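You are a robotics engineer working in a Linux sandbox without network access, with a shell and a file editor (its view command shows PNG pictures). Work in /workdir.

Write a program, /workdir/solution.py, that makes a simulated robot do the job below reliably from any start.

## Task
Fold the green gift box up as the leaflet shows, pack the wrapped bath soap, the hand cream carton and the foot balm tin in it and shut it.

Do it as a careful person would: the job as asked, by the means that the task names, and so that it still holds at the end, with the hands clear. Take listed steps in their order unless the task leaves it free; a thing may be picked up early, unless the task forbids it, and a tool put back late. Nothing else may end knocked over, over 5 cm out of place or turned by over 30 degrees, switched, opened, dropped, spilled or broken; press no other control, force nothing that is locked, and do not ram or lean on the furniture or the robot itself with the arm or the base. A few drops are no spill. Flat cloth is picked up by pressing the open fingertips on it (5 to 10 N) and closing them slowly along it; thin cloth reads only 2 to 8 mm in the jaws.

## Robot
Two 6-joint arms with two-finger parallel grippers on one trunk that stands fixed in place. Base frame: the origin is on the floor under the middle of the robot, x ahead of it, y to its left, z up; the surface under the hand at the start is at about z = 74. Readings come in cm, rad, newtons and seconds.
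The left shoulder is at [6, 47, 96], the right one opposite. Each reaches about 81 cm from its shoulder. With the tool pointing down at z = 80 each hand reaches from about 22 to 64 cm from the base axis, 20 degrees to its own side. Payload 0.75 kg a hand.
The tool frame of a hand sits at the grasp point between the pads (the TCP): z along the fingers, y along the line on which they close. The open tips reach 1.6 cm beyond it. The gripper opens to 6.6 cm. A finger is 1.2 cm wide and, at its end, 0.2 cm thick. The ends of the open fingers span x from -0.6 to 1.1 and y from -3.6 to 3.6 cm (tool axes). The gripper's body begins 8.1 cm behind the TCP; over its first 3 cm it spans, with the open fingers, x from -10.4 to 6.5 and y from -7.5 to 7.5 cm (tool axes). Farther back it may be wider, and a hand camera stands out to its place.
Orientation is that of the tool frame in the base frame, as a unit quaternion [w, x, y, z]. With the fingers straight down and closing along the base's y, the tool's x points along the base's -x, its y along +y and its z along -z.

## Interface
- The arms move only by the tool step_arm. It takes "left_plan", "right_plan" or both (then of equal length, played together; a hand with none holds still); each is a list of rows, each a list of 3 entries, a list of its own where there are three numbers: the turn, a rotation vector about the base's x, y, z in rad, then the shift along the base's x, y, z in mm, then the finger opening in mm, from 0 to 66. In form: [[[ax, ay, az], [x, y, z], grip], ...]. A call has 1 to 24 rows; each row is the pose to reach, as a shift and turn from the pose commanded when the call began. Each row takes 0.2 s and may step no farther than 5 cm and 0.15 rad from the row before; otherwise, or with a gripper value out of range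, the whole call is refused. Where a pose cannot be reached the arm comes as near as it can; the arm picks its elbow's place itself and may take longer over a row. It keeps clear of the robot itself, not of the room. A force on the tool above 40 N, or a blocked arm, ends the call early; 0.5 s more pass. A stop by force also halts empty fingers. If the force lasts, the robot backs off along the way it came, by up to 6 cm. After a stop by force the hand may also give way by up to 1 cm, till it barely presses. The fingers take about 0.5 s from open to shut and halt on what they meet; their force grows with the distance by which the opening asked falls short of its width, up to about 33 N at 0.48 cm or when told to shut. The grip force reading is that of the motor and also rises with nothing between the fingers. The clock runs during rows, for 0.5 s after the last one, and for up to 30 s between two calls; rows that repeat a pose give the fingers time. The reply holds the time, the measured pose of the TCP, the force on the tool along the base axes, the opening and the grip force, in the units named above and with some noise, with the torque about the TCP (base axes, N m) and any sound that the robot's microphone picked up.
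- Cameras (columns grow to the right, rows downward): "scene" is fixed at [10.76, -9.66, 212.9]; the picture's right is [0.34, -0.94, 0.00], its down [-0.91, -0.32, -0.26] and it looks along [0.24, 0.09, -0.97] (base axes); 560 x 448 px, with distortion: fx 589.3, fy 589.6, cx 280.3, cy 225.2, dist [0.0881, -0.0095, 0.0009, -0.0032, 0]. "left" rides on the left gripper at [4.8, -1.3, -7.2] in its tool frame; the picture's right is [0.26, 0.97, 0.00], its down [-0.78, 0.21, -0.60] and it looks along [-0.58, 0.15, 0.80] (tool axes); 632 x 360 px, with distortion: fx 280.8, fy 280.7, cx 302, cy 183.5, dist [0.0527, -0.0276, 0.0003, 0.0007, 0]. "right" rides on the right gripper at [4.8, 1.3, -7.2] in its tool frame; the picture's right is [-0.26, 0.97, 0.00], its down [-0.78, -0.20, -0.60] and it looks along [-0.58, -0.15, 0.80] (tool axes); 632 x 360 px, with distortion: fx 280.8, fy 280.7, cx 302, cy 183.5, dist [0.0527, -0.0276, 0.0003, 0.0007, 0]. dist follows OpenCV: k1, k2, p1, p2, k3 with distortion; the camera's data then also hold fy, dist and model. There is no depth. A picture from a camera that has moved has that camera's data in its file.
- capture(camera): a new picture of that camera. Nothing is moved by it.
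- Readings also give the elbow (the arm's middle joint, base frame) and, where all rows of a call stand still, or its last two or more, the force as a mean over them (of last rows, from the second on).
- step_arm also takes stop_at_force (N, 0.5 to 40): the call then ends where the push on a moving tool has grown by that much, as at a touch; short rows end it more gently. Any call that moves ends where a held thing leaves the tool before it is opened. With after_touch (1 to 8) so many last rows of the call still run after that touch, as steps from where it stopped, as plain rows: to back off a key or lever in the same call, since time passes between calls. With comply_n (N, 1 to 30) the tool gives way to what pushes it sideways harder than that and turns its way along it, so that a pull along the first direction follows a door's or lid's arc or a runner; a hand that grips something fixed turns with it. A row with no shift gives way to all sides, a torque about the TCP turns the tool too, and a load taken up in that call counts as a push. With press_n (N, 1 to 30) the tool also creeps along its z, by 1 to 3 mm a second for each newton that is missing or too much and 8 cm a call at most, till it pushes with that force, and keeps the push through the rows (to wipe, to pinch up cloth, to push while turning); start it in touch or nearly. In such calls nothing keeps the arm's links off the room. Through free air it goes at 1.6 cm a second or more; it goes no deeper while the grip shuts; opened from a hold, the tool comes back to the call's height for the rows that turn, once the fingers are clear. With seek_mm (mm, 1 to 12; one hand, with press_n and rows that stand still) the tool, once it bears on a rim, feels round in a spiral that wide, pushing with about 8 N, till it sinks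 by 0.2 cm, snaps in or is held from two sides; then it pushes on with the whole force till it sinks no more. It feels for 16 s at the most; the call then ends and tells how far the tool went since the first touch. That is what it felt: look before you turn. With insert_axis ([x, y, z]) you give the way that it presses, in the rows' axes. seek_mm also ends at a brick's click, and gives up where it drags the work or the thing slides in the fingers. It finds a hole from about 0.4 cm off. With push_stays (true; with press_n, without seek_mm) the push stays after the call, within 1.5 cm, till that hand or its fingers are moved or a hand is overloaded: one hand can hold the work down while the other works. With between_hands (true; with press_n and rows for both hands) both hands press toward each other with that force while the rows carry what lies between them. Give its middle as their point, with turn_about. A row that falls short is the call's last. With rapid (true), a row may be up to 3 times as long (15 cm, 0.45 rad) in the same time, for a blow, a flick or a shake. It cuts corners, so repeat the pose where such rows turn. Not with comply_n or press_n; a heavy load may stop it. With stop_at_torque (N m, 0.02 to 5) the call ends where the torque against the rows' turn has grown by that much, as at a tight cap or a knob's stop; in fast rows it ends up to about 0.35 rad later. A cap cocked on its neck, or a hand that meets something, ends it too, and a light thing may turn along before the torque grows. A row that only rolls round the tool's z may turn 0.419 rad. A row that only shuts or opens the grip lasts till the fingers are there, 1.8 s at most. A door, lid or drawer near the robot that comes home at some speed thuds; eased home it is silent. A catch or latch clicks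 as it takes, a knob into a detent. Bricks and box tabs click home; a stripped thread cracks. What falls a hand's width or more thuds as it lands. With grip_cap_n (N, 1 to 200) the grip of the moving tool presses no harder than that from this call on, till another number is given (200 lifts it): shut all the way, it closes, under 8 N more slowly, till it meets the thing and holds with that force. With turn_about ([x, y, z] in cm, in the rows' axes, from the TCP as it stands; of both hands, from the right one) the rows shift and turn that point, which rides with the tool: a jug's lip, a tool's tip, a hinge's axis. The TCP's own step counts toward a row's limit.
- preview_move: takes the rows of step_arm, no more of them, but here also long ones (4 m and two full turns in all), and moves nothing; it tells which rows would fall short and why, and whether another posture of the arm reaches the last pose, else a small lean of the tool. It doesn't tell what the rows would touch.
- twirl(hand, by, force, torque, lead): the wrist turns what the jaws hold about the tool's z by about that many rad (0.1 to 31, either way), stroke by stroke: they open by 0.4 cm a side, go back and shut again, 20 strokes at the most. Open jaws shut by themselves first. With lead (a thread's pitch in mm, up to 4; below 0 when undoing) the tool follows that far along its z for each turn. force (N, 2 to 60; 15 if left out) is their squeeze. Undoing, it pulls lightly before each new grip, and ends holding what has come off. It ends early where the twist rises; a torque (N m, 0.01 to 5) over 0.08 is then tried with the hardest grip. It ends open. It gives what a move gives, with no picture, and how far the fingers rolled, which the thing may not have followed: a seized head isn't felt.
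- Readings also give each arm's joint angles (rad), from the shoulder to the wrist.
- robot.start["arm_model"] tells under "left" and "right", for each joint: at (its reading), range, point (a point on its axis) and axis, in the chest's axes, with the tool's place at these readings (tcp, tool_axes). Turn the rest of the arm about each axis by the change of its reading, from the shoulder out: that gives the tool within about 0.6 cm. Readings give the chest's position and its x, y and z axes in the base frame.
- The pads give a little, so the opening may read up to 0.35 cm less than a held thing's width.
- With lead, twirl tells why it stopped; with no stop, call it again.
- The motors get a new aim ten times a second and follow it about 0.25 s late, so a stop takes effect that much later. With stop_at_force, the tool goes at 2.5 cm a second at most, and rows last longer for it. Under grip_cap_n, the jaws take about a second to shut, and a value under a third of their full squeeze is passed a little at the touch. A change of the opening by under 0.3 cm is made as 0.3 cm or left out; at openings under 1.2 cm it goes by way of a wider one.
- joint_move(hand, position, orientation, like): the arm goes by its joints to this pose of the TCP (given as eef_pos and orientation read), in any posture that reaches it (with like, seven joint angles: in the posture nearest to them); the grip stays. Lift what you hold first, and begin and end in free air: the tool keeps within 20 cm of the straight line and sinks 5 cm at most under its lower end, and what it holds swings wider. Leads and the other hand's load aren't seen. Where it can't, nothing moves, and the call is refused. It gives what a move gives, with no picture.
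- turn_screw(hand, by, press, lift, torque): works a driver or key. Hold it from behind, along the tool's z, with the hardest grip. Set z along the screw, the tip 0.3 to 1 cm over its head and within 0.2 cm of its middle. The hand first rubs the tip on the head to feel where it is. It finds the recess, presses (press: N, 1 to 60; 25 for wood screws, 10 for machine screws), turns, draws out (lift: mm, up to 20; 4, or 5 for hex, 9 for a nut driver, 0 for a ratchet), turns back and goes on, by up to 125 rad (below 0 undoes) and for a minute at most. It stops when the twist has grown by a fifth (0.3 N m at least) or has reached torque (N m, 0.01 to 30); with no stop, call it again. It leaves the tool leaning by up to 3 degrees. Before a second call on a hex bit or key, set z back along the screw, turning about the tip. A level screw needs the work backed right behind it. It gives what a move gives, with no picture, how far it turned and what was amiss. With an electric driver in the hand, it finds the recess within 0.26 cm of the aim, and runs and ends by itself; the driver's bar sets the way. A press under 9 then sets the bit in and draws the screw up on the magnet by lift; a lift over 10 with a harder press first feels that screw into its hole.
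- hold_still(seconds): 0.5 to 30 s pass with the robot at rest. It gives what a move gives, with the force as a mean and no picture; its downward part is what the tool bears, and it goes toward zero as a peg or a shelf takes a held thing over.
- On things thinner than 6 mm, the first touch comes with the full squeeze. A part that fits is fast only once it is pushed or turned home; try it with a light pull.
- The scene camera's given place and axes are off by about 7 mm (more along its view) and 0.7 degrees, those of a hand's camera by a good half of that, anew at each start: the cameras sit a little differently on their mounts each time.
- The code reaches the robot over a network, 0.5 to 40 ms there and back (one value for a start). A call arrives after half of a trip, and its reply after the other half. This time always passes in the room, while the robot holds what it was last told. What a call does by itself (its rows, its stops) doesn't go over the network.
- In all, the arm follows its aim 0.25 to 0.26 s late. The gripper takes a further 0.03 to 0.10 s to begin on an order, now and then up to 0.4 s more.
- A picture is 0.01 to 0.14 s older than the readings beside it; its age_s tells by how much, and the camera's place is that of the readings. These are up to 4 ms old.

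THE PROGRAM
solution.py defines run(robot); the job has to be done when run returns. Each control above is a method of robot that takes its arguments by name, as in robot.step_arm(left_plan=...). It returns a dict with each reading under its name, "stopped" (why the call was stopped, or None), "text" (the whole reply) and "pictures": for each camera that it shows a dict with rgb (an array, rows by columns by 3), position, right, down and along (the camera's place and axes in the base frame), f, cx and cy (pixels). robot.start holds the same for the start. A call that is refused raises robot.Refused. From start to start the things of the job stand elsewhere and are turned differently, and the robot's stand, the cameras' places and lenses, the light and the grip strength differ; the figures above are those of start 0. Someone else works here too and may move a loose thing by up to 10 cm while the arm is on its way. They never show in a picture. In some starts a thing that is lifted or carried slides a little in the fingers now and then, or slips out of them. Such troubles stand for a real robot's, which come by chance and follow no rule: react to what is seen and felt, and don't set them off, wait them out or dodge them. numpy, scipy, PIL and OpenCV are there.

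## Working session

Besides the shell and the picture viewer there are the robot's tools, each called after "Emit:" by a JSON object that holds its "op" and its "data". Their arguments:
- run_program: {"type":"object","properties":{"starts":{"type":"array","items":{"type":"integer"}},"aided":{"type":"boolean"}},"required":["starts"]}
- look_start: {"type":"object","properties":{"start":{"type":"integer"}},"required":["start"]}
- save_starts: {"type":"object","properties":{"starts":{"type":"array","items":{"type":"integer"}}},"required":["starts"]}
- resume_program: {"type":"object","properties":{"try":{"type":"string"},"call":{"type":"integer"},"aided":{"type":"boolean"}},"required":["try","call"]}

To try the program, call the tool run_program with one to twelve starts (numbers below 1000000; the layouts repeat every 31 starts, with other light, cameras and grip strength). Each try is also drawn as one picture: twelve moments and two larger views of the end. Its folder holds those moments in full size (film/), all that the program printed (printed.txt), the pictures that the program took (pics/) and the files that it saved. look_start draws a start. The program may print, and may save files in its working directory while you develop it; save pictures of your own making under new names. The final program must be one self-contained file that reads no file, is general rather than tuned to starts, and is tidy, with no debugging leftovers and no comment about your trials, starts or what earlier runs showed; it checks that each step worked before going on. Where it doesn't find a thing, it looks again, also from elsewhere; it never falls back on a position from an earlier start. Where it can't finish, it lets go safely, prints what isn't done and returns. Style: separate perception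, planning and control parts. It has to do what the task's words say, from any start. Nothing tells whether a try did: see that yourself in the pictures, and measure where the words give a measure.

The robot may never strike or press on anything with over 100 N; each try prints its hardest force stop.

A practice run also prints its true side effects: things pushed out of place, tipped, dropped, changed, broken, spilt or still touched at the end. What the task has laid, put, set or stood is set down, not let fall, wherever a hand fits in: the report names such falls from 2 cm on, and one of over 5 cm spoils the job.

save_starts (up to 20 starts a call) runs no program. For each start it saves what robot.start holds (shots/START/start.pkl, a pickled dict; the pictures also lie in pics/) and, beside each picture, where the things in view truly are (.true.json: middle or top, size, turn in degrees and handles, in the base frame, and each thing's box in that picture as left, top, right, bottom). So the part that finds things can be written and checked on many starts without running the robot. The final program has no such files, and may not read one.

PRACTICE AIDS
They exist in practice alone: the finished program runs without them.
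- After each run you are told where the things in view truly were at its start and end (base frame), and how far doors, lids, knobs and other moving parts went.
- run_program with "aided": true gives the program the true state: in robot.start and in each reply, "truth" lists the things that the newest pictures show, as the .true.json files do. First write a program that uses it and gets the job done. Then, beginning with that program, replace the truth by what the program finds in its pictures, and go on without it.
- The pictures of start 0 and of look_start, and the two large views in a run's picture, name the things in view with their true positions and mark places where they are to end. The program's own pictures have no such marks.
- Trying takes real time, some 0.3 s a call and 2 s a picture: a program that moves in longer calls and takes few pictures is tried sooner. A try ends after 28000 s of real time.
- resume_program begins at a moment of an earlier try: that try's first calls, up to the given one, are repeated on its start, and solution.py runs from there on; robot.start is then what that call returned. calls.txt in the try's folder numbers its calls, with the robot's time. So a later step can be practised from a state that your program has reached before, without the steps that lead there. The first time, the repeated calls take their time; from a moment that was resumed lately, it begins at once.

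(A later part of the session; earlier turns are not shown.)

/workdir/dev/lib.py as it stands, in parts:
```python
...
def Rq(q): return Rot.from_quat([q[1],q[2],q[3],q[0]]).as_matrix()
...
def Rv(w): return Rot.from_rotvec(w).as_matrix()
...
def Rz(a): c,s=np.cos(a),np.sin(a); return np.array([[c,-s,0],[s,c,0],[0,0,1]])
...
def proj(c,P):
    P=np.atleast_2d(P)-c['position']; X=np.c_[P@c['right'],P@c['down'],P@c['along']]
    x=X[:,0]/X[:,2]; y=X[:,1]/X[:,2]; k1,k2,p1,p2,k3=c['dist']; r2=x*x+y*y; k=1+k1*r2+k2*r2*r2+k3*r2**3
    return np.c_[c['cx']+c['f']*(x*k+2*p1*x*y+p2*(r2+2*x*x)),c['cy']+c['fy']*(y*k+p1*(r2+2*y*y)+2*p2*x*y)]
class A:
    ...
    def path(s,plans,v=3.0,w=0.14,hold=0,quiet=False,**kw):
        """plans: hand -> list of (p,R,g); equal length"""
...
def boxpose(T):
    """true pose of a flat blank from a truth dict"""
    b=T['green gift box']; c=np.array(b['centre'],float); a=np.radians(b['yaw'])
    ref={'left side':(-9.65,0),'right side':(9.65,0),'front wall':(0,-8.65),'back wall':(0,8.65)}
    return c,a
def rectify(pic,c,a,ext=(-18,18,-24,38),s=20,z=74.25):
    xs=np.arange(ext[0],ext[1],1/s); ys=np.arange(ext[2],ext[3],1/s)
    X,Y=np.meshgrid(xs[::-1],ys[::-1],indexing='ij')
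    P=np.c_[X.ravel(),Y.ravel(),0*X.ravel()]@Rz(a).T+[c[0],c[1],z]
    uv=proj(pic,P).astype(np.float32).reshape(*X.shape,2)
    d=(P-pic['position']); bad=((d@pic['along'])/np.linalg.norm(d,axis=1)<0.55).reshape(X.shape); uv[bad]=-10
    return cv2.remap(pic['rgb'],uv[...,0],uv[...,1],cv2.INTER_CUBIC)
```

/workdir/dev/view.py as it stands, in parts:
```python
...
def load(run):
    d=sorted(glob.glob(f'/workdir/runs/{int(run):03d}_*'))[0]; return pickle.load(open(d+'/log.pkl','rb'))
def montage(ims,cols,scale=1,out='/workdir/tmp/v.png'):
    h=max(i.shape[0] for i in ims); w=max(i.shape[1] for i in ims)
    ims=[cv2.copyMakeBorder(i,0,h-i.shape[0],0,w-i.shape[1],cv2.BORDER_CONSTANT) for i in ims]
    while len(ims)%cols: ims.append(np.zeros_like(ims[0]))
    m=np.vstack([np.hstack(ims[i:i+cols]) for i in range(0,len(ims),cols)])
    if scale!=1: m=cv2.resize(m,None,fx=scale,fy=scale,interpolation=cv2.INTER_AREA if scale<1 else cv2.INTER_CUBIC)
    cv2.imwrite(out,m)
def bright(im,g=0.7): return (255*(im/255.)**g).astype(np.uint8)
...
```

Emit:
{"op": "run_program", "data": {"starts": [14], "aided": true}}

```text
start 14: the program ran to its end; ended at 55 s after 50 calls; force stops 0; side effects: none; picture: runs/006_start14/film.png
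truly, at the start (base frame, cm): green gift box middle [34.3, 4.1, 74.1], turned -22.0 degrees; wrapped bath soap middle [55.7, -23.9, 75.1], turned 14.0 degrees; green gift box inside top [34.4, 4.3, 74.3], turned -22.0 degrees; hand cream carton middle [28.6, -36.2, 75.1], turned -99.0 degrees; foot balm tin middle [24.2, -26.7, 75.1], turned 179.0 degrees; green gift box front wall middle [30.1, -6.4, 74.1], turned to -0.0 degrees (shut 90.0, open 0.0); green gift box right side middle [45.7, -0.5, 74.1], turned to 0.0 degrees (shut 90.0, open 0.0); green gift box back wall middle [38.5, 14.6, 74.1], turned to -0.0 degrees (shut 90.0, open 0.0); green gift box wall top middle [29.0, -9.2, 74.1], turned to -0.0 degrees (shut 90.0, open 0.0); green gift box left side middle [22.9, 8.7, 74.1], turned to 0.0 degrees (shut 90.0, open 0.0); green gift box right front ear middle [41.5, -10.9, 74.1], turned to -0.0 degrees (shut 90.0, open 0.0); green gift box inner wall middle [27.9, -11.9, 74.1], turned to -0.0 degrees (shut 90.0, open 0.0); green gift box right back ear middle [49.9, 10.0, 74.1], turned to 0.0 degrees (shut 90.0, open 0.0); green gift box left front ear middle [18.7, -1.8, 74.1], turned to -0.0 degrees (shut 90.0, open 0.0); green gift box left back ear middle [27.1, 19.1, 74.1], turned to 0.0 degrees (shut 90.0, open 0.0); green gift box lid middle [42.6, 24.6, 74.1], turned to 0.0 degrees (shut 90.0, open 0.0)
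truly, at the end (base frame, cm): green gift box middle [34.2, 4.2, 74.2], turned -22.0 degrees; wrapped bath soap middle [55.7, -23.9, 75.1], turned 14.0 degrees; green gift box inside top [34.3, 4.3, 74.3], turned -22.0 degrees; hand cream carton middle [28.6, -36.2, 75.1], turned -99.0 degrees; foot balm tin middle [24.2, -26.7, 75.1], turned 179.0 degrees; green gift box back wall middle [38.5, 14.7, 74.1], turned to -0.0 degrees (shut 90.0, open 0.0); green gift box left side middle [22.8, 8.8, 74.2], turned to 0.0 degrees (shut 90.0, open 0.0); green gift box front wall middle [30.0, -6.3, 74.2], turned to 0.0 degrees (shut 90.0, open 0.0); green gift box right side middle [45.6, -0.4, 74.2], turned to 0.0 degrees (shut 90.0, open 0.0); green gift box left back ear middle [27.0, 19.2, 74.2], turned to 0.0 degrees (shut 90.0, open 0.0); green gift box wall top middle [28.9, -9.1, 74.2], turned to -0.0 degrees (shut 90.0, open 0.0); green gift box left front ear middle [18.6, -1.6, 74.2], turned to -0.0 degrees (shut 90.0, open 0.0); green gift box right back ear middle [49.9, 10.0, 74.2], turned to 0.0 degrees (shut 90.0, open 0.0); green gift box right front ear middle [41.4, -10.9, 74.2], turned to -0.0 degrees (shut 90.0, open 0.0); green gift box inner wall middle [27.8, -11.8, 74.2], turned to -0.0 degrees (shut 90.0, open 0.0); green gift box lid middle [42.5, 24.7, 74.1], turned to 0.0 degrees (shut 90.0, open 0.0)
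truly, parts that move: green gift box front wall turns from 90 (shut) to 0 (open) degrees: -0 at the start, -0 to -0 on the way, 0 at the end; green gift box right side turns from 90 (shut) to 0 (open) degrees: 0 at the start, 0 to 0 on the way, 0 at the end; green gift box back wall turns from 90 (shut) to 0 (open) degrees: -0 at the start, -0 to -0 on the way, -0 at the end; green gift box wall top turns from 90 (shut) to 0 (open) degrees: -0 at the start, -0 to -0 on the way, -0 at the end; green gift box left side turns from 90 (shut) to 0 (open) degrees: 0 at the start, 0 to 0 on the way, 0 at the end; green gift box right front ear turns from 90 (shut) to 0 (open) degrees: -0 at the start, -0 to -0 on the way, -0 at the end; green gift box inner wall turns from 90 (shut) to 0 (open) degrees: -0 at the start, -0 to -0 on the way, -0 at the end; green gift box right back ear turns from 90 (shut) to 0 (open) degrees: 0 at the start, 0 to 0 on the way, 0 at the end
, 1.0] g6.59  
#3 l cmd[34.  4. 83.] d[0.26 0.27 0.96] r[-0.6 -0.6 -0.1] F[0.4, -0.7, 1.6] g6.59  
#4 l cmd[34.  4. 83.] d[-0.03  0.59  0.46] r[ 1.7 -0.9  0. ] F[-2.8, 5.3, 1.0] g6.59  
#6 l cmd[34.  4. 83.] d[0.01 0.57 0.43] r[ 1.6 -0.9  0.2] F[-2.0, 2.8, 0.1] g0.0  
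#8 l cmd[34.  4. 83.] d[-0.36  0.22 -0.02] r[-0.2  0.4 -0.1] F[0.9, -1.0, 0.3] g0.0  
#10 l cmd[34.  4. 83.] d[-0.32  0.24 -0.01] r[-0.2  0.3 -0.2] F[0.2, 0.0, -0.7] g6.55  
#12 l cmd[34.  4. 83.] d[-0.37  0.33  0.37] r[0.8 2.2 0.2] F[-2.6, 3.4, -0.2] g2.96  
#14 l cmd[34.  4. 83.] d[-0.31  0.23 -0.12] r[-0.   1.7 -0.2] F[2.7, -4.0, -0.6] g0.0  
#16 r cmd[ 30. -30. 100.] d[-0.42 -0.07  0.22] r[-0.1 -0.3  0.6] F[-1.9, -1.8, -1.1] g6.59  
#17 l cmd[ 45.  18. 100.] d[-0.29 -0.38 -0.16] r[ 0.1  0.7 -1.6] F[2.7, -3.5, -0.8] g6.59  
#18 l cmd[ 45.  18. 100.] d[-0.25 -0.33 -0.1 ] r[ 0.2  0.4 -1.6] F[1.7, -3.4, -1.2] g6.59  
#20 l cmd[ 45.  18. 100.] d[-0.23 -0.15 -0.04] r[ 0.4  0.3 -1.2] F[1.0, -2.2, -0.9] g4.96  
#22 l cmd[ 45.  18. 100.] d[-0.2  -0.16  0.  ] r[ 0.2 -0.  -1.2] F[1.8, -2.7, 0.5] g3.37  
#24 l cmd[ 45.  18. 100.] d[-0.21 -0.15 -0.01] r[ 0.2 -0.  -1.1] F[0.8, -2.4, -0.7] g1.78  
#26 l cmd[ 45.  18. 100.] d[-0.21 -0.14 -0.01] r[ 0.1 -0.  -1.1] F[2.2, -2.5, -0.1] g0.0  
#28 l cmd[34.  6. 85.] d[-0.34  0.38  0.46] r[-0.5 -0.6 -0.1] F[-3.1, 3.6, -0.5] g0.0  
#29 l cmd[34.  6. 78.] d[-0.17  0.01  0.59] r[-0.8 -0.3  0.1] F[-0.8, 0.5, 1.1] g0.0  
#31 l cmd[34.  6. 77.] d[-0.16 -0.04  0.62] r[-0.9 -0.5  0.1] F[0.8, -0.9, 2.4] g0.0  
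#33 l cmd[34.   6.  76.5] d[-0.16 -0.01  0.64] r[-0.8 -0.5  0.1] F[0.2, -0.6, 1.2] g0.0  
#35 l cmd[34.  6. 76.] d[-0.15 -0.01  0.75] r[-0.9 -0.5  0.1] F[0.8, -0.9, 1.7] g0.0  
#37 l cmd[34.   6.  75.5] d[-0.14  0.    0.75] r[-0.9 -0.5  0.1] F[1.1, -0.9, 1.5] g0.0  
#39 l cmd[34.  6. 75.] d[-0.15  0.03  0.73] r[-0.9 -0.5  0.1] F[0.6, -1.2, 1.7] g0.0  
#41 l cmd[34.   6.  74.5] d[-0.14  0.01  1.16] r[-0.9 -0.6  0.1] F[-1.0, 1.3, 7.9] g0.0  
#43 l cmd[34.  6. 74.] d[-0.1  -0.04  1.66] r[-1.1 -0.7  0.1] F[-4.5, 5.6, 17.5] g0.0  
#45 l cmd[34.   6.  73.5] d[-0.07 -0.07  2.15] r[-1.1 -0.7  0.1] F[-5.4, 7.9, 21.0] g0.0  
#47 l cmd[34.   6.  74.5] d[-0.08 -0.07  1.16] r[-1.1 -0.7  0.1] F[-1.7, 2.1, 11.0] g0.0  
#48 l cmd[34.   6.  75.5] d[-0.2   0.11  0.19] r[-0.7 -0.3  0.1] F[2.2, -3.3, -0.1] g0.0  
#49 l cmd[34.   6.  76.5] d[-0.44  0.47 -0.59] r[0.3 0.3 0.1] F[3.2, -4.9, -2.8] g0.0  
#50 l cmd[34.  6. 78.] d[-0.48  0.5  -0.56] r[0.3 0.5 0.1] F[1.9, -2.4, -2.8] g0.0
```

```bash
cd /workdir; python3 dev/view.py 6 "[0,1,2,3,4,5,6,7,8,9,10,16]" 3 1
```

```text
(no output)
```

View /workdir/tmp/v.png

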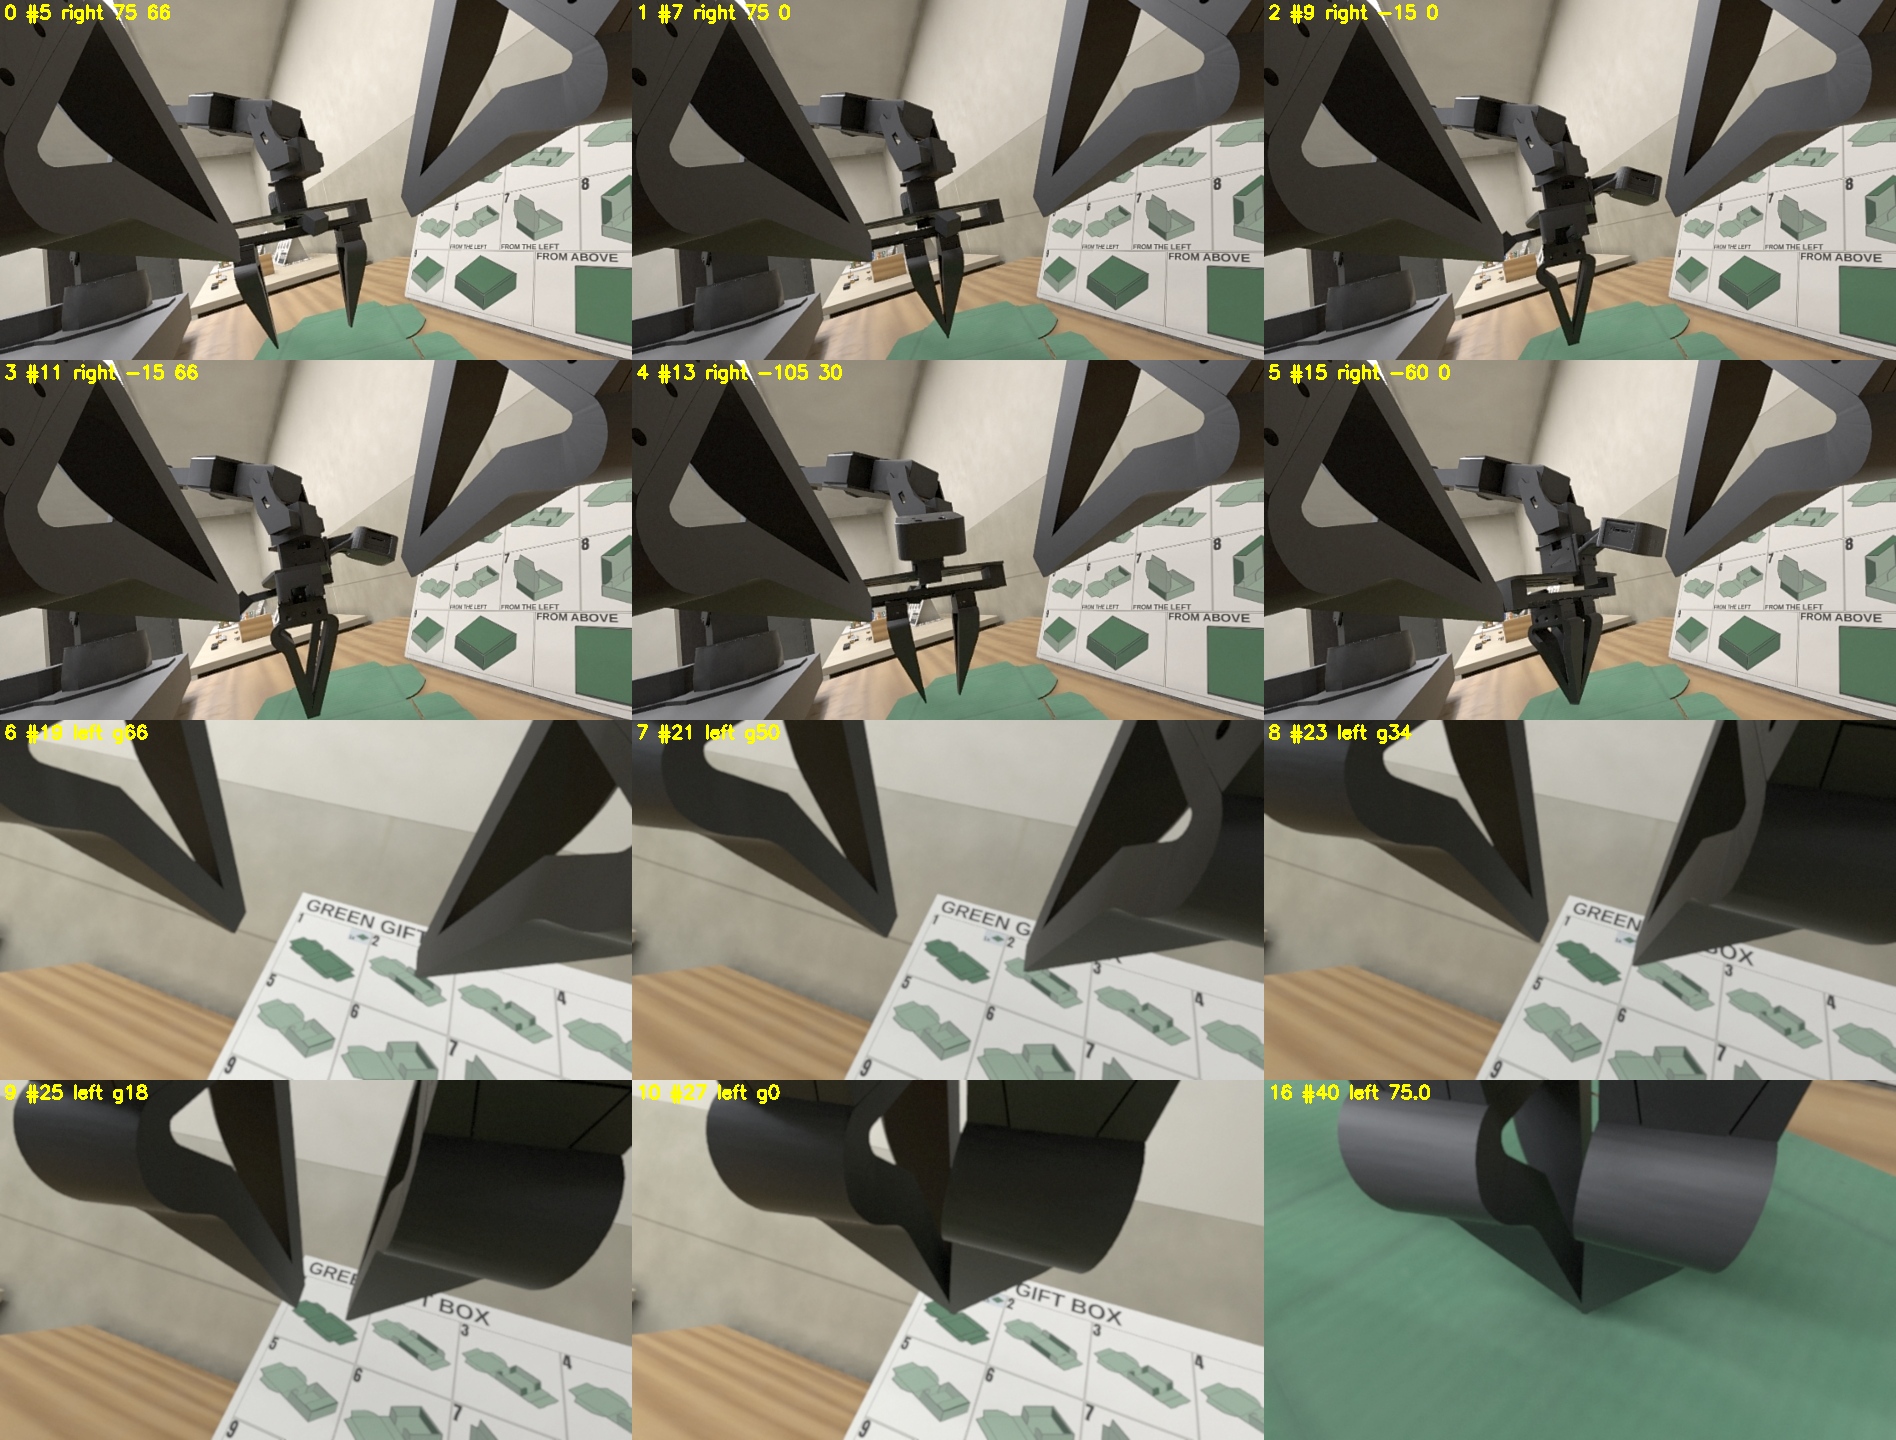

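```bash
cd /workdir; cat > tmp/a.py <<'E'
import sys; sys.path.insert(0,'/workdir/dev')
from lib import *; from view import *
L=load(6); ims=[]
for i,ax in [(0,1),(1,1),(2,0),(4,1)]:
    e=L[i]; p=np.array(e['last']['left_eef_pos']); R=Rq(e['last']['left_orientation']); s=26
    u=np.arange(-9,9,1/s) if ax==1 else np.arange(-12,8,1/s); z=np.arange(-20,4,1/s)
    Z,U=np.meshgrid(z,u,indexing='ij'); P=np.zeros((Z.size,3)); P[:,2]=Z.ravel(); P[:,ax]=U.ravel()
    uv=proj(e['pic'],P@R.T+p).astype(np.float32).reshape(*Z.shape,2)
    im=bright(cv2.remap(e['pic']['rgb'],uv[...,0],uv[...,1],cv2.INTER_CUBIC)[:,:,::-1].copy(),0.5)
    for k in range(-20,4,2): cv2.line(im,(0,int((k+20)*s)),(im.shape[1],int((k+20)*s)),(0,0,255) if k==0 else (255,200,0),1)
    for k in range(-12,9,2): cv2.line(im,(int((k-u[0])*s),0),(int((k-u[0])*s),im.shape[0]),(0,0,255) if k==0 else (255,200,0),1)
    ims.append(im)
montage(ims,4)
E
python3 tmp/a.py
```

```text
(no output)
```

View /workdir/tmp/v.png

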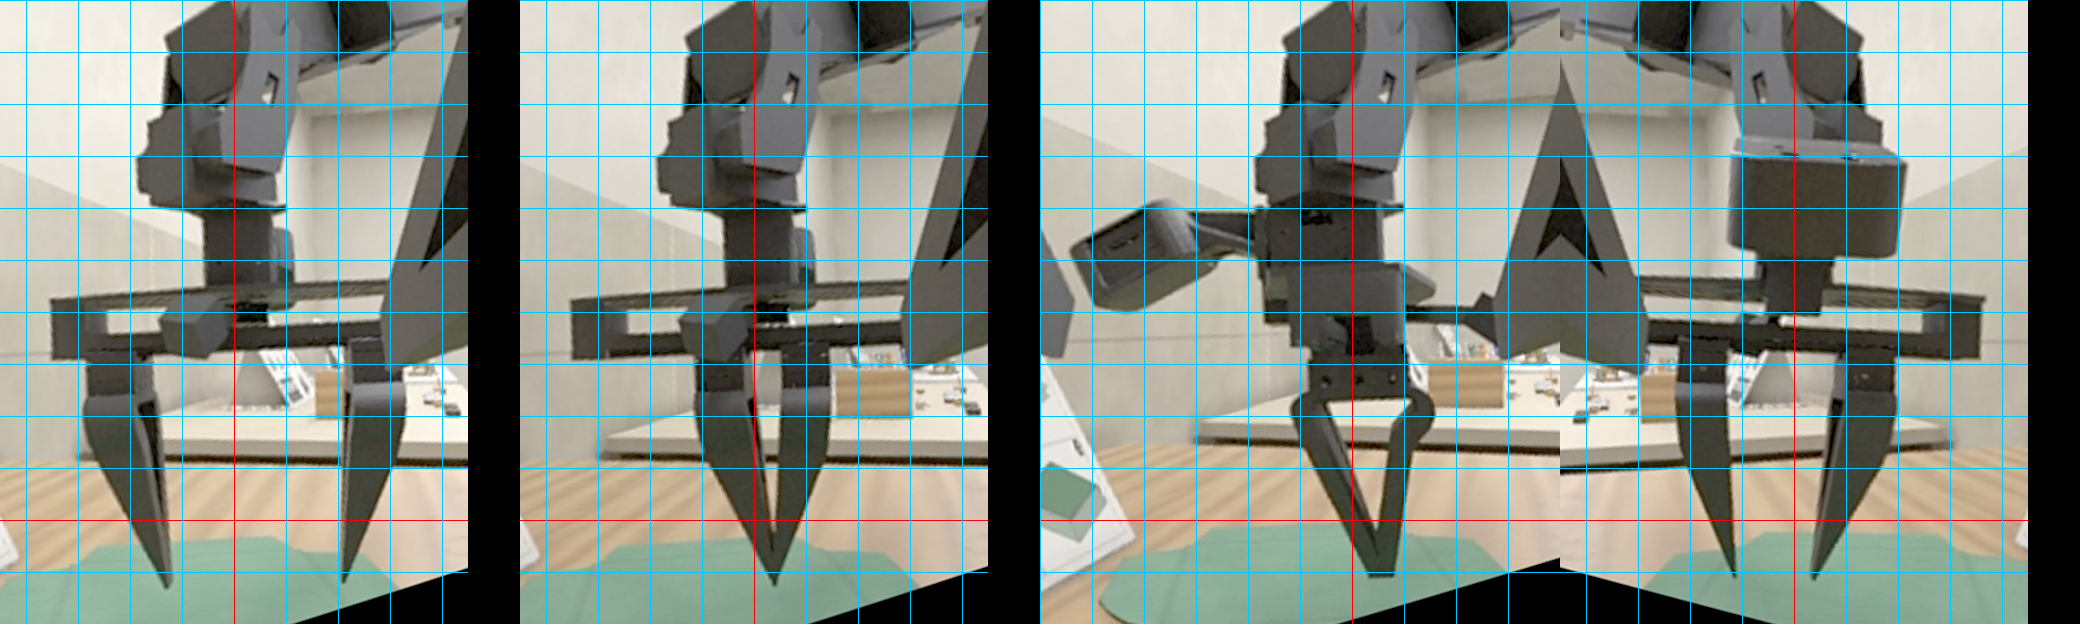

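```bash
cd /workdir; cat > tmp/fing.py <<'E'
import sys; sys.path.insert(0,'/workdir/dev')
from lib import *; from view import *
from scipy.optimize import least_squares
from scipy.ndimage import map_coordinates, gaussian_filter
from scipy.sparse import lil_matrix
data=[]
for i in range(31):
    s=pickle.load(open(f'shots/{i}/start.pkl','rb'))
    for h in H:
        pic=s['pictures'][h]; p=np.array(s[h+'_eef_pos']); R=Rq(s[h+'_orientation'])
        C=np.c_[pic['right'],pic['down'],pic['along']]
        data.append(dict(h=h,pic=pic,t=R.T@(pic['position']-p),C=R.T@C,g=gaussian_filter(np.log(pic['rgb'].astype(float).max(2)+8),0.8)))
NOM={}
for h in H:
    t=np.mean([d['t'] for d in data if d['h']==h],0); C=Rot.from_matrix([d['C'] for d in data if d['h']==h]).mean().as_matrix()
    NOM[h]=(t,C); print(h,t,np.std([d['t'] for d in data if d['h']==h],0),C.round(4).tolist())
def cam(d,x):
    t,C=NOM[d['h']]; C=Rv(x[3:])@C; c=dict(d['pic']); c.update(position=t+x[:3],right=C[:,0],down=C[:,1],along=C[:,2]); return c
# model: A0(x,y,z) A1(x,y) ; B0(x,y) B1(x,y); T(x,y)
m0=np.array([-0.3,3.3,1.6,-1.9,3.6, 0.75,3.45,1.45,5.0, 0.75,3.3])
def pts(m):
    A0=m[:3]; A1=np.r_[m[3:5],-1.9]; B0=np.r_[m[5:7],m[2]]; B1=np.r_[m[7:9],-1.4]; T=np.r_[m[9:11],m[2]]
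    P=[];D=[];O=[]
    cen=(A0+A1+B0+B1)/4
    for sg in (1,-1):
        S=np.array([1,sg,1])
        for a,b,ts in [(A0,A1,np.linspace(0.06,0.95,10)),(B0,B1,np.linspace(0.06,0.8,10)),(A0,T,np.linspace(0.25,0.75,4))]:
            for t in ts: P.append((a+(b-a)*t)*S); D.append((b-a)*S); O.append(cen*S)
    return np.array(P),np.array(D),np.array(O)
def meas(d,x,m,rng):
    c=cam(d,x); P,D,O=pts(m); u=proj(c,P); t=proj(c,P+0.01*D)-u; n=np.c_[t[:,1],-t[:,0]]; n/=np.linalg.norm(n,axis=1)[:,None]
    n*=np.sign(((u-proj(c,O))*n).sum(1))[:,None]
    k=np.arange(-rng,rng+0.01,0.5); Q=u[:,None]+k[None,:,None]*n[:,None]
    v=np.exp(map_coordinates(d['g'],[Q[...,1],Q[...,0]],order=1,mode='nearest')); gr=(v[:,2:]-v[:,:-2]); j=(gr/(v[:,1:-1]+20)).argmax(1)
    # refine on linear gradient
    out=[];w=[]
    for i in range(len(u)):
        lo=max(j[i]-3,0); g=np.clip(gr[i,lo:j[i]+5],0,None)**2; out.append((g*k[1:-1][lo:j[i]+5]).sum()/(g.sum()+1e-9)); w.append(gr[i,j[i]]>5)
    return u+np.array(out)[:,None]*n,n,np.array(w,float)
X=np.zeros((len(data),6)); m=m0.copy()
SIG=np.r_[[0.3]*3,[0.005]*3]
for it,rng in enumerate([25,25,15,10,6,4,3,3]):
    M=[meas(d,X[i],m,rng) for i,d in enumerate(data)]
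    def res1(i,x,P): q,n,w=M[i]; return np.r_[((proj(cam(data[i],x),P)-q)*n).sum(1)*w/0.5,x/SIG]
    def res(z):
        P=pts(z[:11])[0]; return np.concatenate([res1(i,z[11+6*i:17+6*i],P) for i in range(len(data))]+[(z[:11]-m0)/np.r_[1,0.03,0.03,1,1,1,0.3,1,1,1,0.03]])
    nr=54; S=lil_matrix((nr*len(data)+11,11+6*len(data)),dtype=int); S[:,:11]=1
    for i in range(len(data)): S[nr*i:nr*i+nr,11+6*i:17+6*i]=1
    r=least_squares(res,np.r_[m,X.ravel()],jac_sparsity=S,loss='soft_l1',f_scale=2,x_scale=np.r_[[0.1]*11,np.tile(SIG,len(data))],max_nfev=25)
    m=r.x[:11]; X=r.x[11:].reshape(-1,6); print(rng,np.median(np.abs(r.fun)).round(2),m)
print(X.mean(0),X.std(0)[:3],np.degrees(X.std(0)[3:]))
ims=[]
for i in range(6):
    im=bright(data[i]['pic']['rgb'][:,:,::-1].copy())
    for u in proj(cam(data[i],X[i]),pts(m)[0]): cv2.circle(im,tuple(np.round(u).astype(int)),1,(0,0,255),-1)
    ims.append(im)
montage(ims,3)
E
python3 tmp/fing.py
```

```text
left [ 4.85 -1.28 -7.11] [0.07 0.08 0.02] [[0.2561, -0.7756, -0.5769], [0.9667, 0.2057, 0.1525], [0.0003, -0.5968, 0.8024]]
right [ 4.82  1.28 -7.29] [0.02 0.02 0.03] [[-0.2565, -0.7757, -0.5766], [0.9666, -0.2058, -0.1531], [0.0001, -0.5966, 0.8025]]
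25 0.43 [-0.27  3.31  1.67 -1.57  3.67  0.72  3.6   1.32  4.96  1.1   3.28]
25 0.15 [-0.14  3.25  1.62 -1.38  3.58  0.81  3.5   1.44  4.73  1.17  3.27]
15 0.16 [-0.12  3.24  1.6  -1.35  3.57  0.83  3.48  1.46  4.69  1.17  3.28]
10 0.16 [-0.12  3.24  1.6  -1.34  3.57  0.83  3.47  1.47  4.68  2.07  3.29]
6 0.13 [-0.14  3.25  1.61 -1.38  3.59  0.81  3.52  1.44  4.76  2.07  3.27]
4 0.13 [-0.15  3.26  1.61 -1.39  3.59  0.81  3.54  1.44  4.77  1.5   3.26]
3 0.13 [-0.14  3.25  1.61 -1.37  3.59  0.82  3.52  1.45  4.74  1.08  3.27]
3 0.14 [-0.14  3.25  1.61 -1.38  3.59  0.81  3.53  1.44  4.75  1.13  3.26]
[-0.01 -0.02  0.01 -0.    0.   -0.  ] [0.32 0.23 0.41] [0.2  0.16 0.21]
```

View /workdir/tmp/v.png

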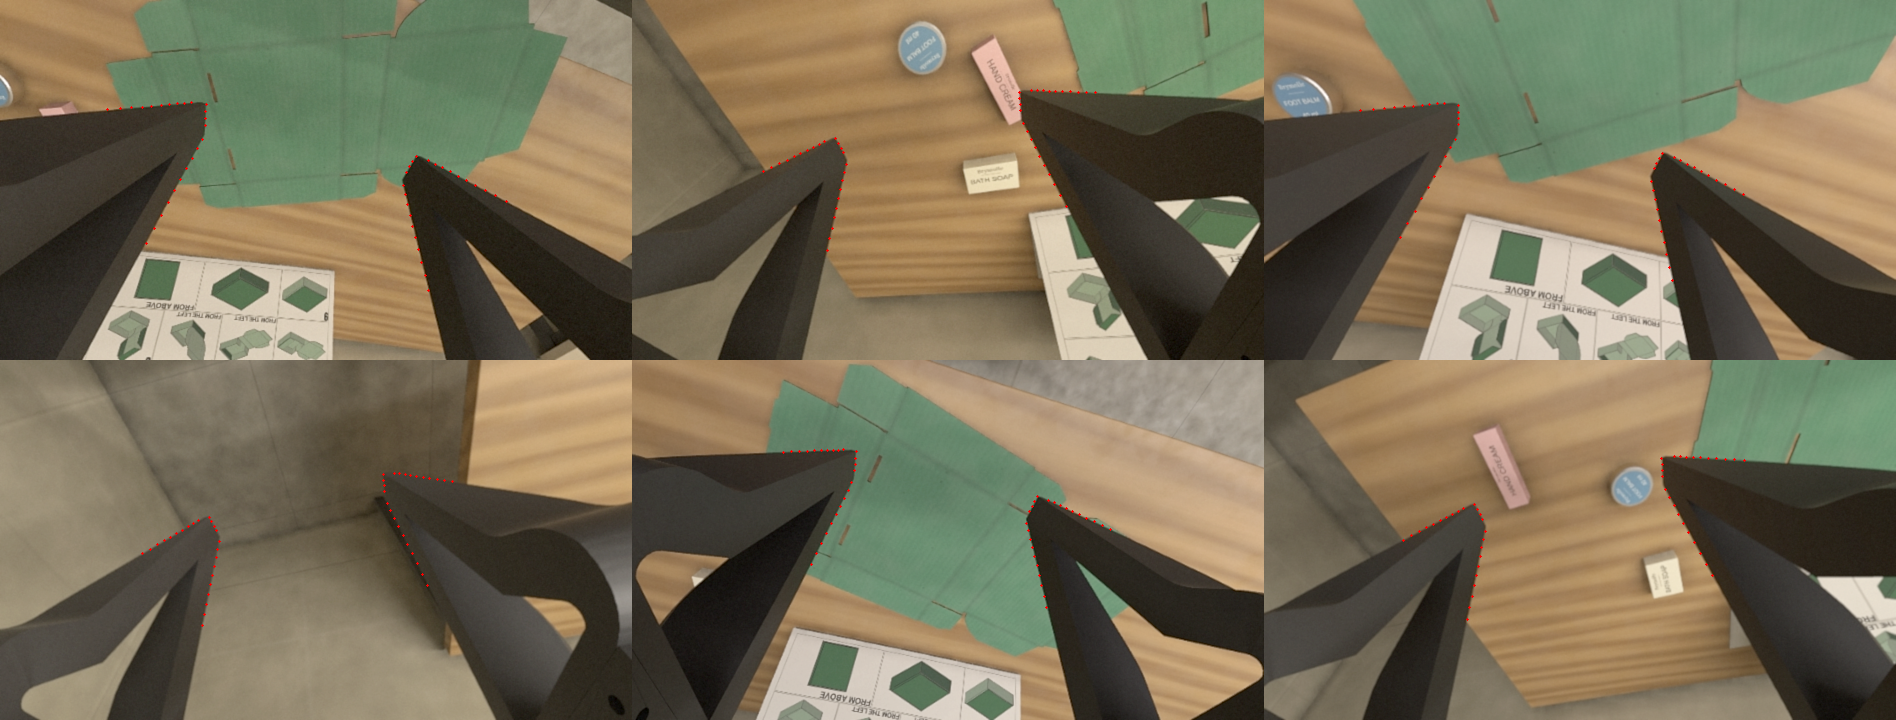

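```bash
cd /workdir; cat > tmp/outl.py <<'E'
import sys; sys.path.insert(0,'/workdir/dev')
from lib import *; from view import *
from scipy.optimize import least_squares
from scipy.ndimage import map_coordinates, gaussian_filter
half=[(0,-19.75),(8.7,-19.75),(8.7,-14.6),None,(9.9,-14.2),(13.9,-14.2),None,(14.95,-12),(14.95,12),None,(13.9,14.2),(9.9,14.2),None,(13.3,20.5),(13.3,28.4),(9.3,30.0),None,(8.7,30.5),(7.3,34.84),(0,34.84)]
segs=[(np.array(a),np.array(b)) for a,b in zip(half,half[1:]) if a and b]
P=[];N=[]
for a,b in segs:
    L=np.linalg.norm(b-a); d=(b-a)/L
    for t in np.arange(0.4,L-0.3,0.5):
        for s in(1,-1): P.append(np.r_[(a+d*t)*[s,1],0.2]); N.append([d[1]*s,-d[0],0])
P=np.array(P);N=np.array(N)
def green(rgb):
    f=cv2.GaussianBlur(rgb.astype(np.float32),(0,0),0.8); return (f[...,1]-f[...,0])/(f[...,1]+f[...,0]+10),f.max(2)
def fit(pic,c,a):
    G,V=green(pic['rgb']); Pw=P@Rz(a).T+[c[0],c[1],74]; Nw=N@Rz(a).T; C0=np.c_[pic['right'],pic['down'],pic['along']]
    def cam(x):
        C=Rv(x[3:])@C0; d=dict(pic); d.update(position=pic['position']+x[:3],right=C[:,0],down=C[:,1],along=C[:,2]); return d
    x=np.zeros(6); h,w=G.shape
    for rng in [25,15,8,4,3]:
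        cc=cam(x); u=proj(cc,Pw); t=proj(cc,Pw+0.01*np.cross([0,0,1],Nw))-u; n=np.c_[t[:,1],-t[:,0]]; n/=np.linalg.norm(n,axis=1)[:,None]; n*=np.sign(((proj(cc,Pw+0.01*Nw)-u)*n).sum(1))[:,None]
        d=Pw-cc['position']; ok=(u[:,0]>3)&(u[:,0]<w-4)&(u[:,1]>3)&(u[:,1]<h-4)&(d@cc['along']/np.linalg.norm(d,axis=1)>0.55)
        k=np.arange(-rng-3,rng+3.01,0.5); Q=u[:,None]+k[None,:,None]*n[:,None]
        g=map_coordinates(G,[Q[...,1],Q[...,0]],order=1,mode='nearest')
        sc=np.minimum(g[:,:-12],-g[:,12:]); gr=g[:,5:-7]-g[:,7:-5]; j=(gr*(sc>0.07)).argmax(1); I=np.arange(len(u)); ok&=sc[I,j]>0.07
        q=u+k[6:-6][j][:,None]*n
        if ok.sum()<40: return None
        r=least_squares(lambda x:np.r_[((proj(cam(x),Pw[ok])-q[ok])*n[ok]).sum(1),x/np.r_[1,1,1,.05,.05,.05]],x,loss='cauchy',f_scale=max(rng/5,1)); x=r.x
    return cam(x),x,np.median(np.abs(r.fun)),ok.sum(),G
pics=[]
for i in range(31):
    s=pickle.load(open(f'shots/{i}/start.pkl','rb')); T={}
    for c in ['scene','left','right']:
        for t in json.load(open(f'shots/{i}/pics/000_{c}.true.json'))['things']: T[t['name']]=t
    pics.append((s['pictures']['left'],*boxpose(T)))
pics+=[(e['pic'],*boxpose(e['truth'])) for e in load(5)[6:]]
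acc=0;cnt=0; ext=(-16,16,-21,36); S=32
for pic,c,a in pics:
    r=fit(pic,c,a)
    if r is None: continue
    cam,x,e,n,G=r; print(n,e.round(2),x[:3],np.degrees(x[3:]))
    if e>0.6 or n<60: continue
    im=rectify(cam,c,a,ext,S,74.2).astype(float); g=(im[...,1]-im[...,0])/(im[...,1]+im[...,0]+10); m=(cv2.erode((im.max(2)>60).astype(np.uint8),np.ones((5,5)))>0)*1.
    acc=acc+im*m[...,None]; cnt=cnt+m
acc=acc+acc[::-1]; cnt=cnt+cnt[::-1]
im=(acc/(cnt[...,None]+1e-6))[:17*S]; im=np.clip((im-50)*2.2,0,255).astype(np.uint8)[:,:,::-1].copy()
for y in range(-20,36): cv2.line(im,(int((ext[3]-y)*S),0),(int((ext[3]-y)*S),im.shape[0] if y%5==0 else 12),(0,0,255),1); cv2.putText(im,str(y),(int((ext[3]-y)*S)-8,26),0,0.35,(255,0,0))
for x in range(0,16): cv2.line(im,(0,int((16-x)*S)),(im.shape[1] if x%5==0 else 12,int((16-x)*S)),(0,0,255),1)
cv2.imwrite('tmp/v.png',im)
E
python3 tmp/outl.py
```

```text
135 0.5 [ 1.2  -0.62 -1.27] [0.73 0.2  2.8 ]
110 0.55 [ 0.26 -1.82 -1.36] [2.79 0.45 2.16]
165 0.53 [0.2  0.23 1.08] [-4.    2.8   1.32]
204 0.4 [-0.26 -0.85  0.04] [ 0.29 -1.41  1.28]
146 0.5 [-0.15 -0.07  0.16] [-0.92  0.4   1.41]
114 0.54 [-0.52 -2.21  0.13] [ 1.7  -0.63  3.38]
110 0.47 [ 0.55 -0.35  0.24] [-0.41  0.83  0.69]
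88 0.52 [-10.62  -0.24  -2.24] [ -1.2  -14.62  -0.79]
131 0.53 [ 0.66 -0.99 -1.36] [-0.15 -1.36 -1.26]
169 0.54 [1.8  0.09 1.13] [-2.1   2.84 -1.43]
122 0.48 [ 1.16 -0.22  0.16] [ 3.45 -1.06 -0.13]
154 0.55 [-0.58 -0.25 -0.14] [ 0.13 -1.21 -0.81]
112 0.5 [0.86 0.52 0.14] [-2.12  0.03  2.14]
139 0.63 [-1.61 -1.52  0.04] [-0.75 -1.37  4.5 ]
105 0.43 [-0.45 -0.3   0.39] [-1.7   1.28  2.21]
131 0.34 [-3.62  4.69  1.45] [-8.61 -0.95  0.63]
117 0.47 [-0.14  4.15  0.62] [-3.25  0.35  1.28]
174 0.52 [-1.01 -0.62  0.37] [-0.31 -2.45 -3.36]
181 0.47 [-0.35 -0.43  0.22] [-0.8  -0.25  2.75]
185 0.5 [1.57 0.66 0.1 ] [-0.31  3.41  2.08]
175 0.53 [-0.17  0.62  0.73] [ 0.87 -0.34 -1.59]
165 0.55 [-0.57 -0.39 -0.4 ] [ 0.67 -0.59  4.56]
124 0.51 [-0.41 -0.35 -0.39] [ 1.45 -1.95 -1.05]
131 0.56 [-0.56 -1.55 -0.65] [ 2.17 -2.45  0.91]
101 0.49 [ 0.98 -1.69 -0.57] [ 4.35  1.87 -0.3 ]
84 0.48 [-2.96 -0.31  1.1 ] [-0.16 -3.71 -0.41]
155 0.47 [ 0.24 -0.83  0.33] [-0.63 -1.89 -1.41]
153 0.52 [ 0.92 -1.43  0.35] [-1.69  1.61  1.08]
116 0.53 [ 0.25 -1.42 -0.51] [1.52 1.02 3.22]
197 0.54 [0.53 1.13 0.8 ] [-3.68  2.56  4.8 ]
129 0.52 [-0.66 -1.46  0.26] [ 4.53 -2.14  1.03]
52 0.36 [ 0.21  1.08 -2.62] [-1.21 -2.72 -1.78]
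69 0.46 [-0.23  0.56 -0.38] [-2.   -1.72 -1.4 ]
75 0.45 [ 0.88 -0.25 -1.24] [-0.68 -0.6  -1.07]
71 0.45 [-4.62 -1.53 -3.43] [  1.28 -11.76   0.81]
70 0.66 [-3.61  1.24 -0.67] [-3.91 -8.8  -2.86]
74 0.46 [ 0.3  -1.1  -1.49] [ 0.66 -1.72 -0.62]
84 0.55 [-0.25  6.26  2.37] [-14.02  -1.41  -3.3 ]
57 0.56 [ 0.17  4.05 -2.2 ] [-8.51 -1.27 -1.69]
```

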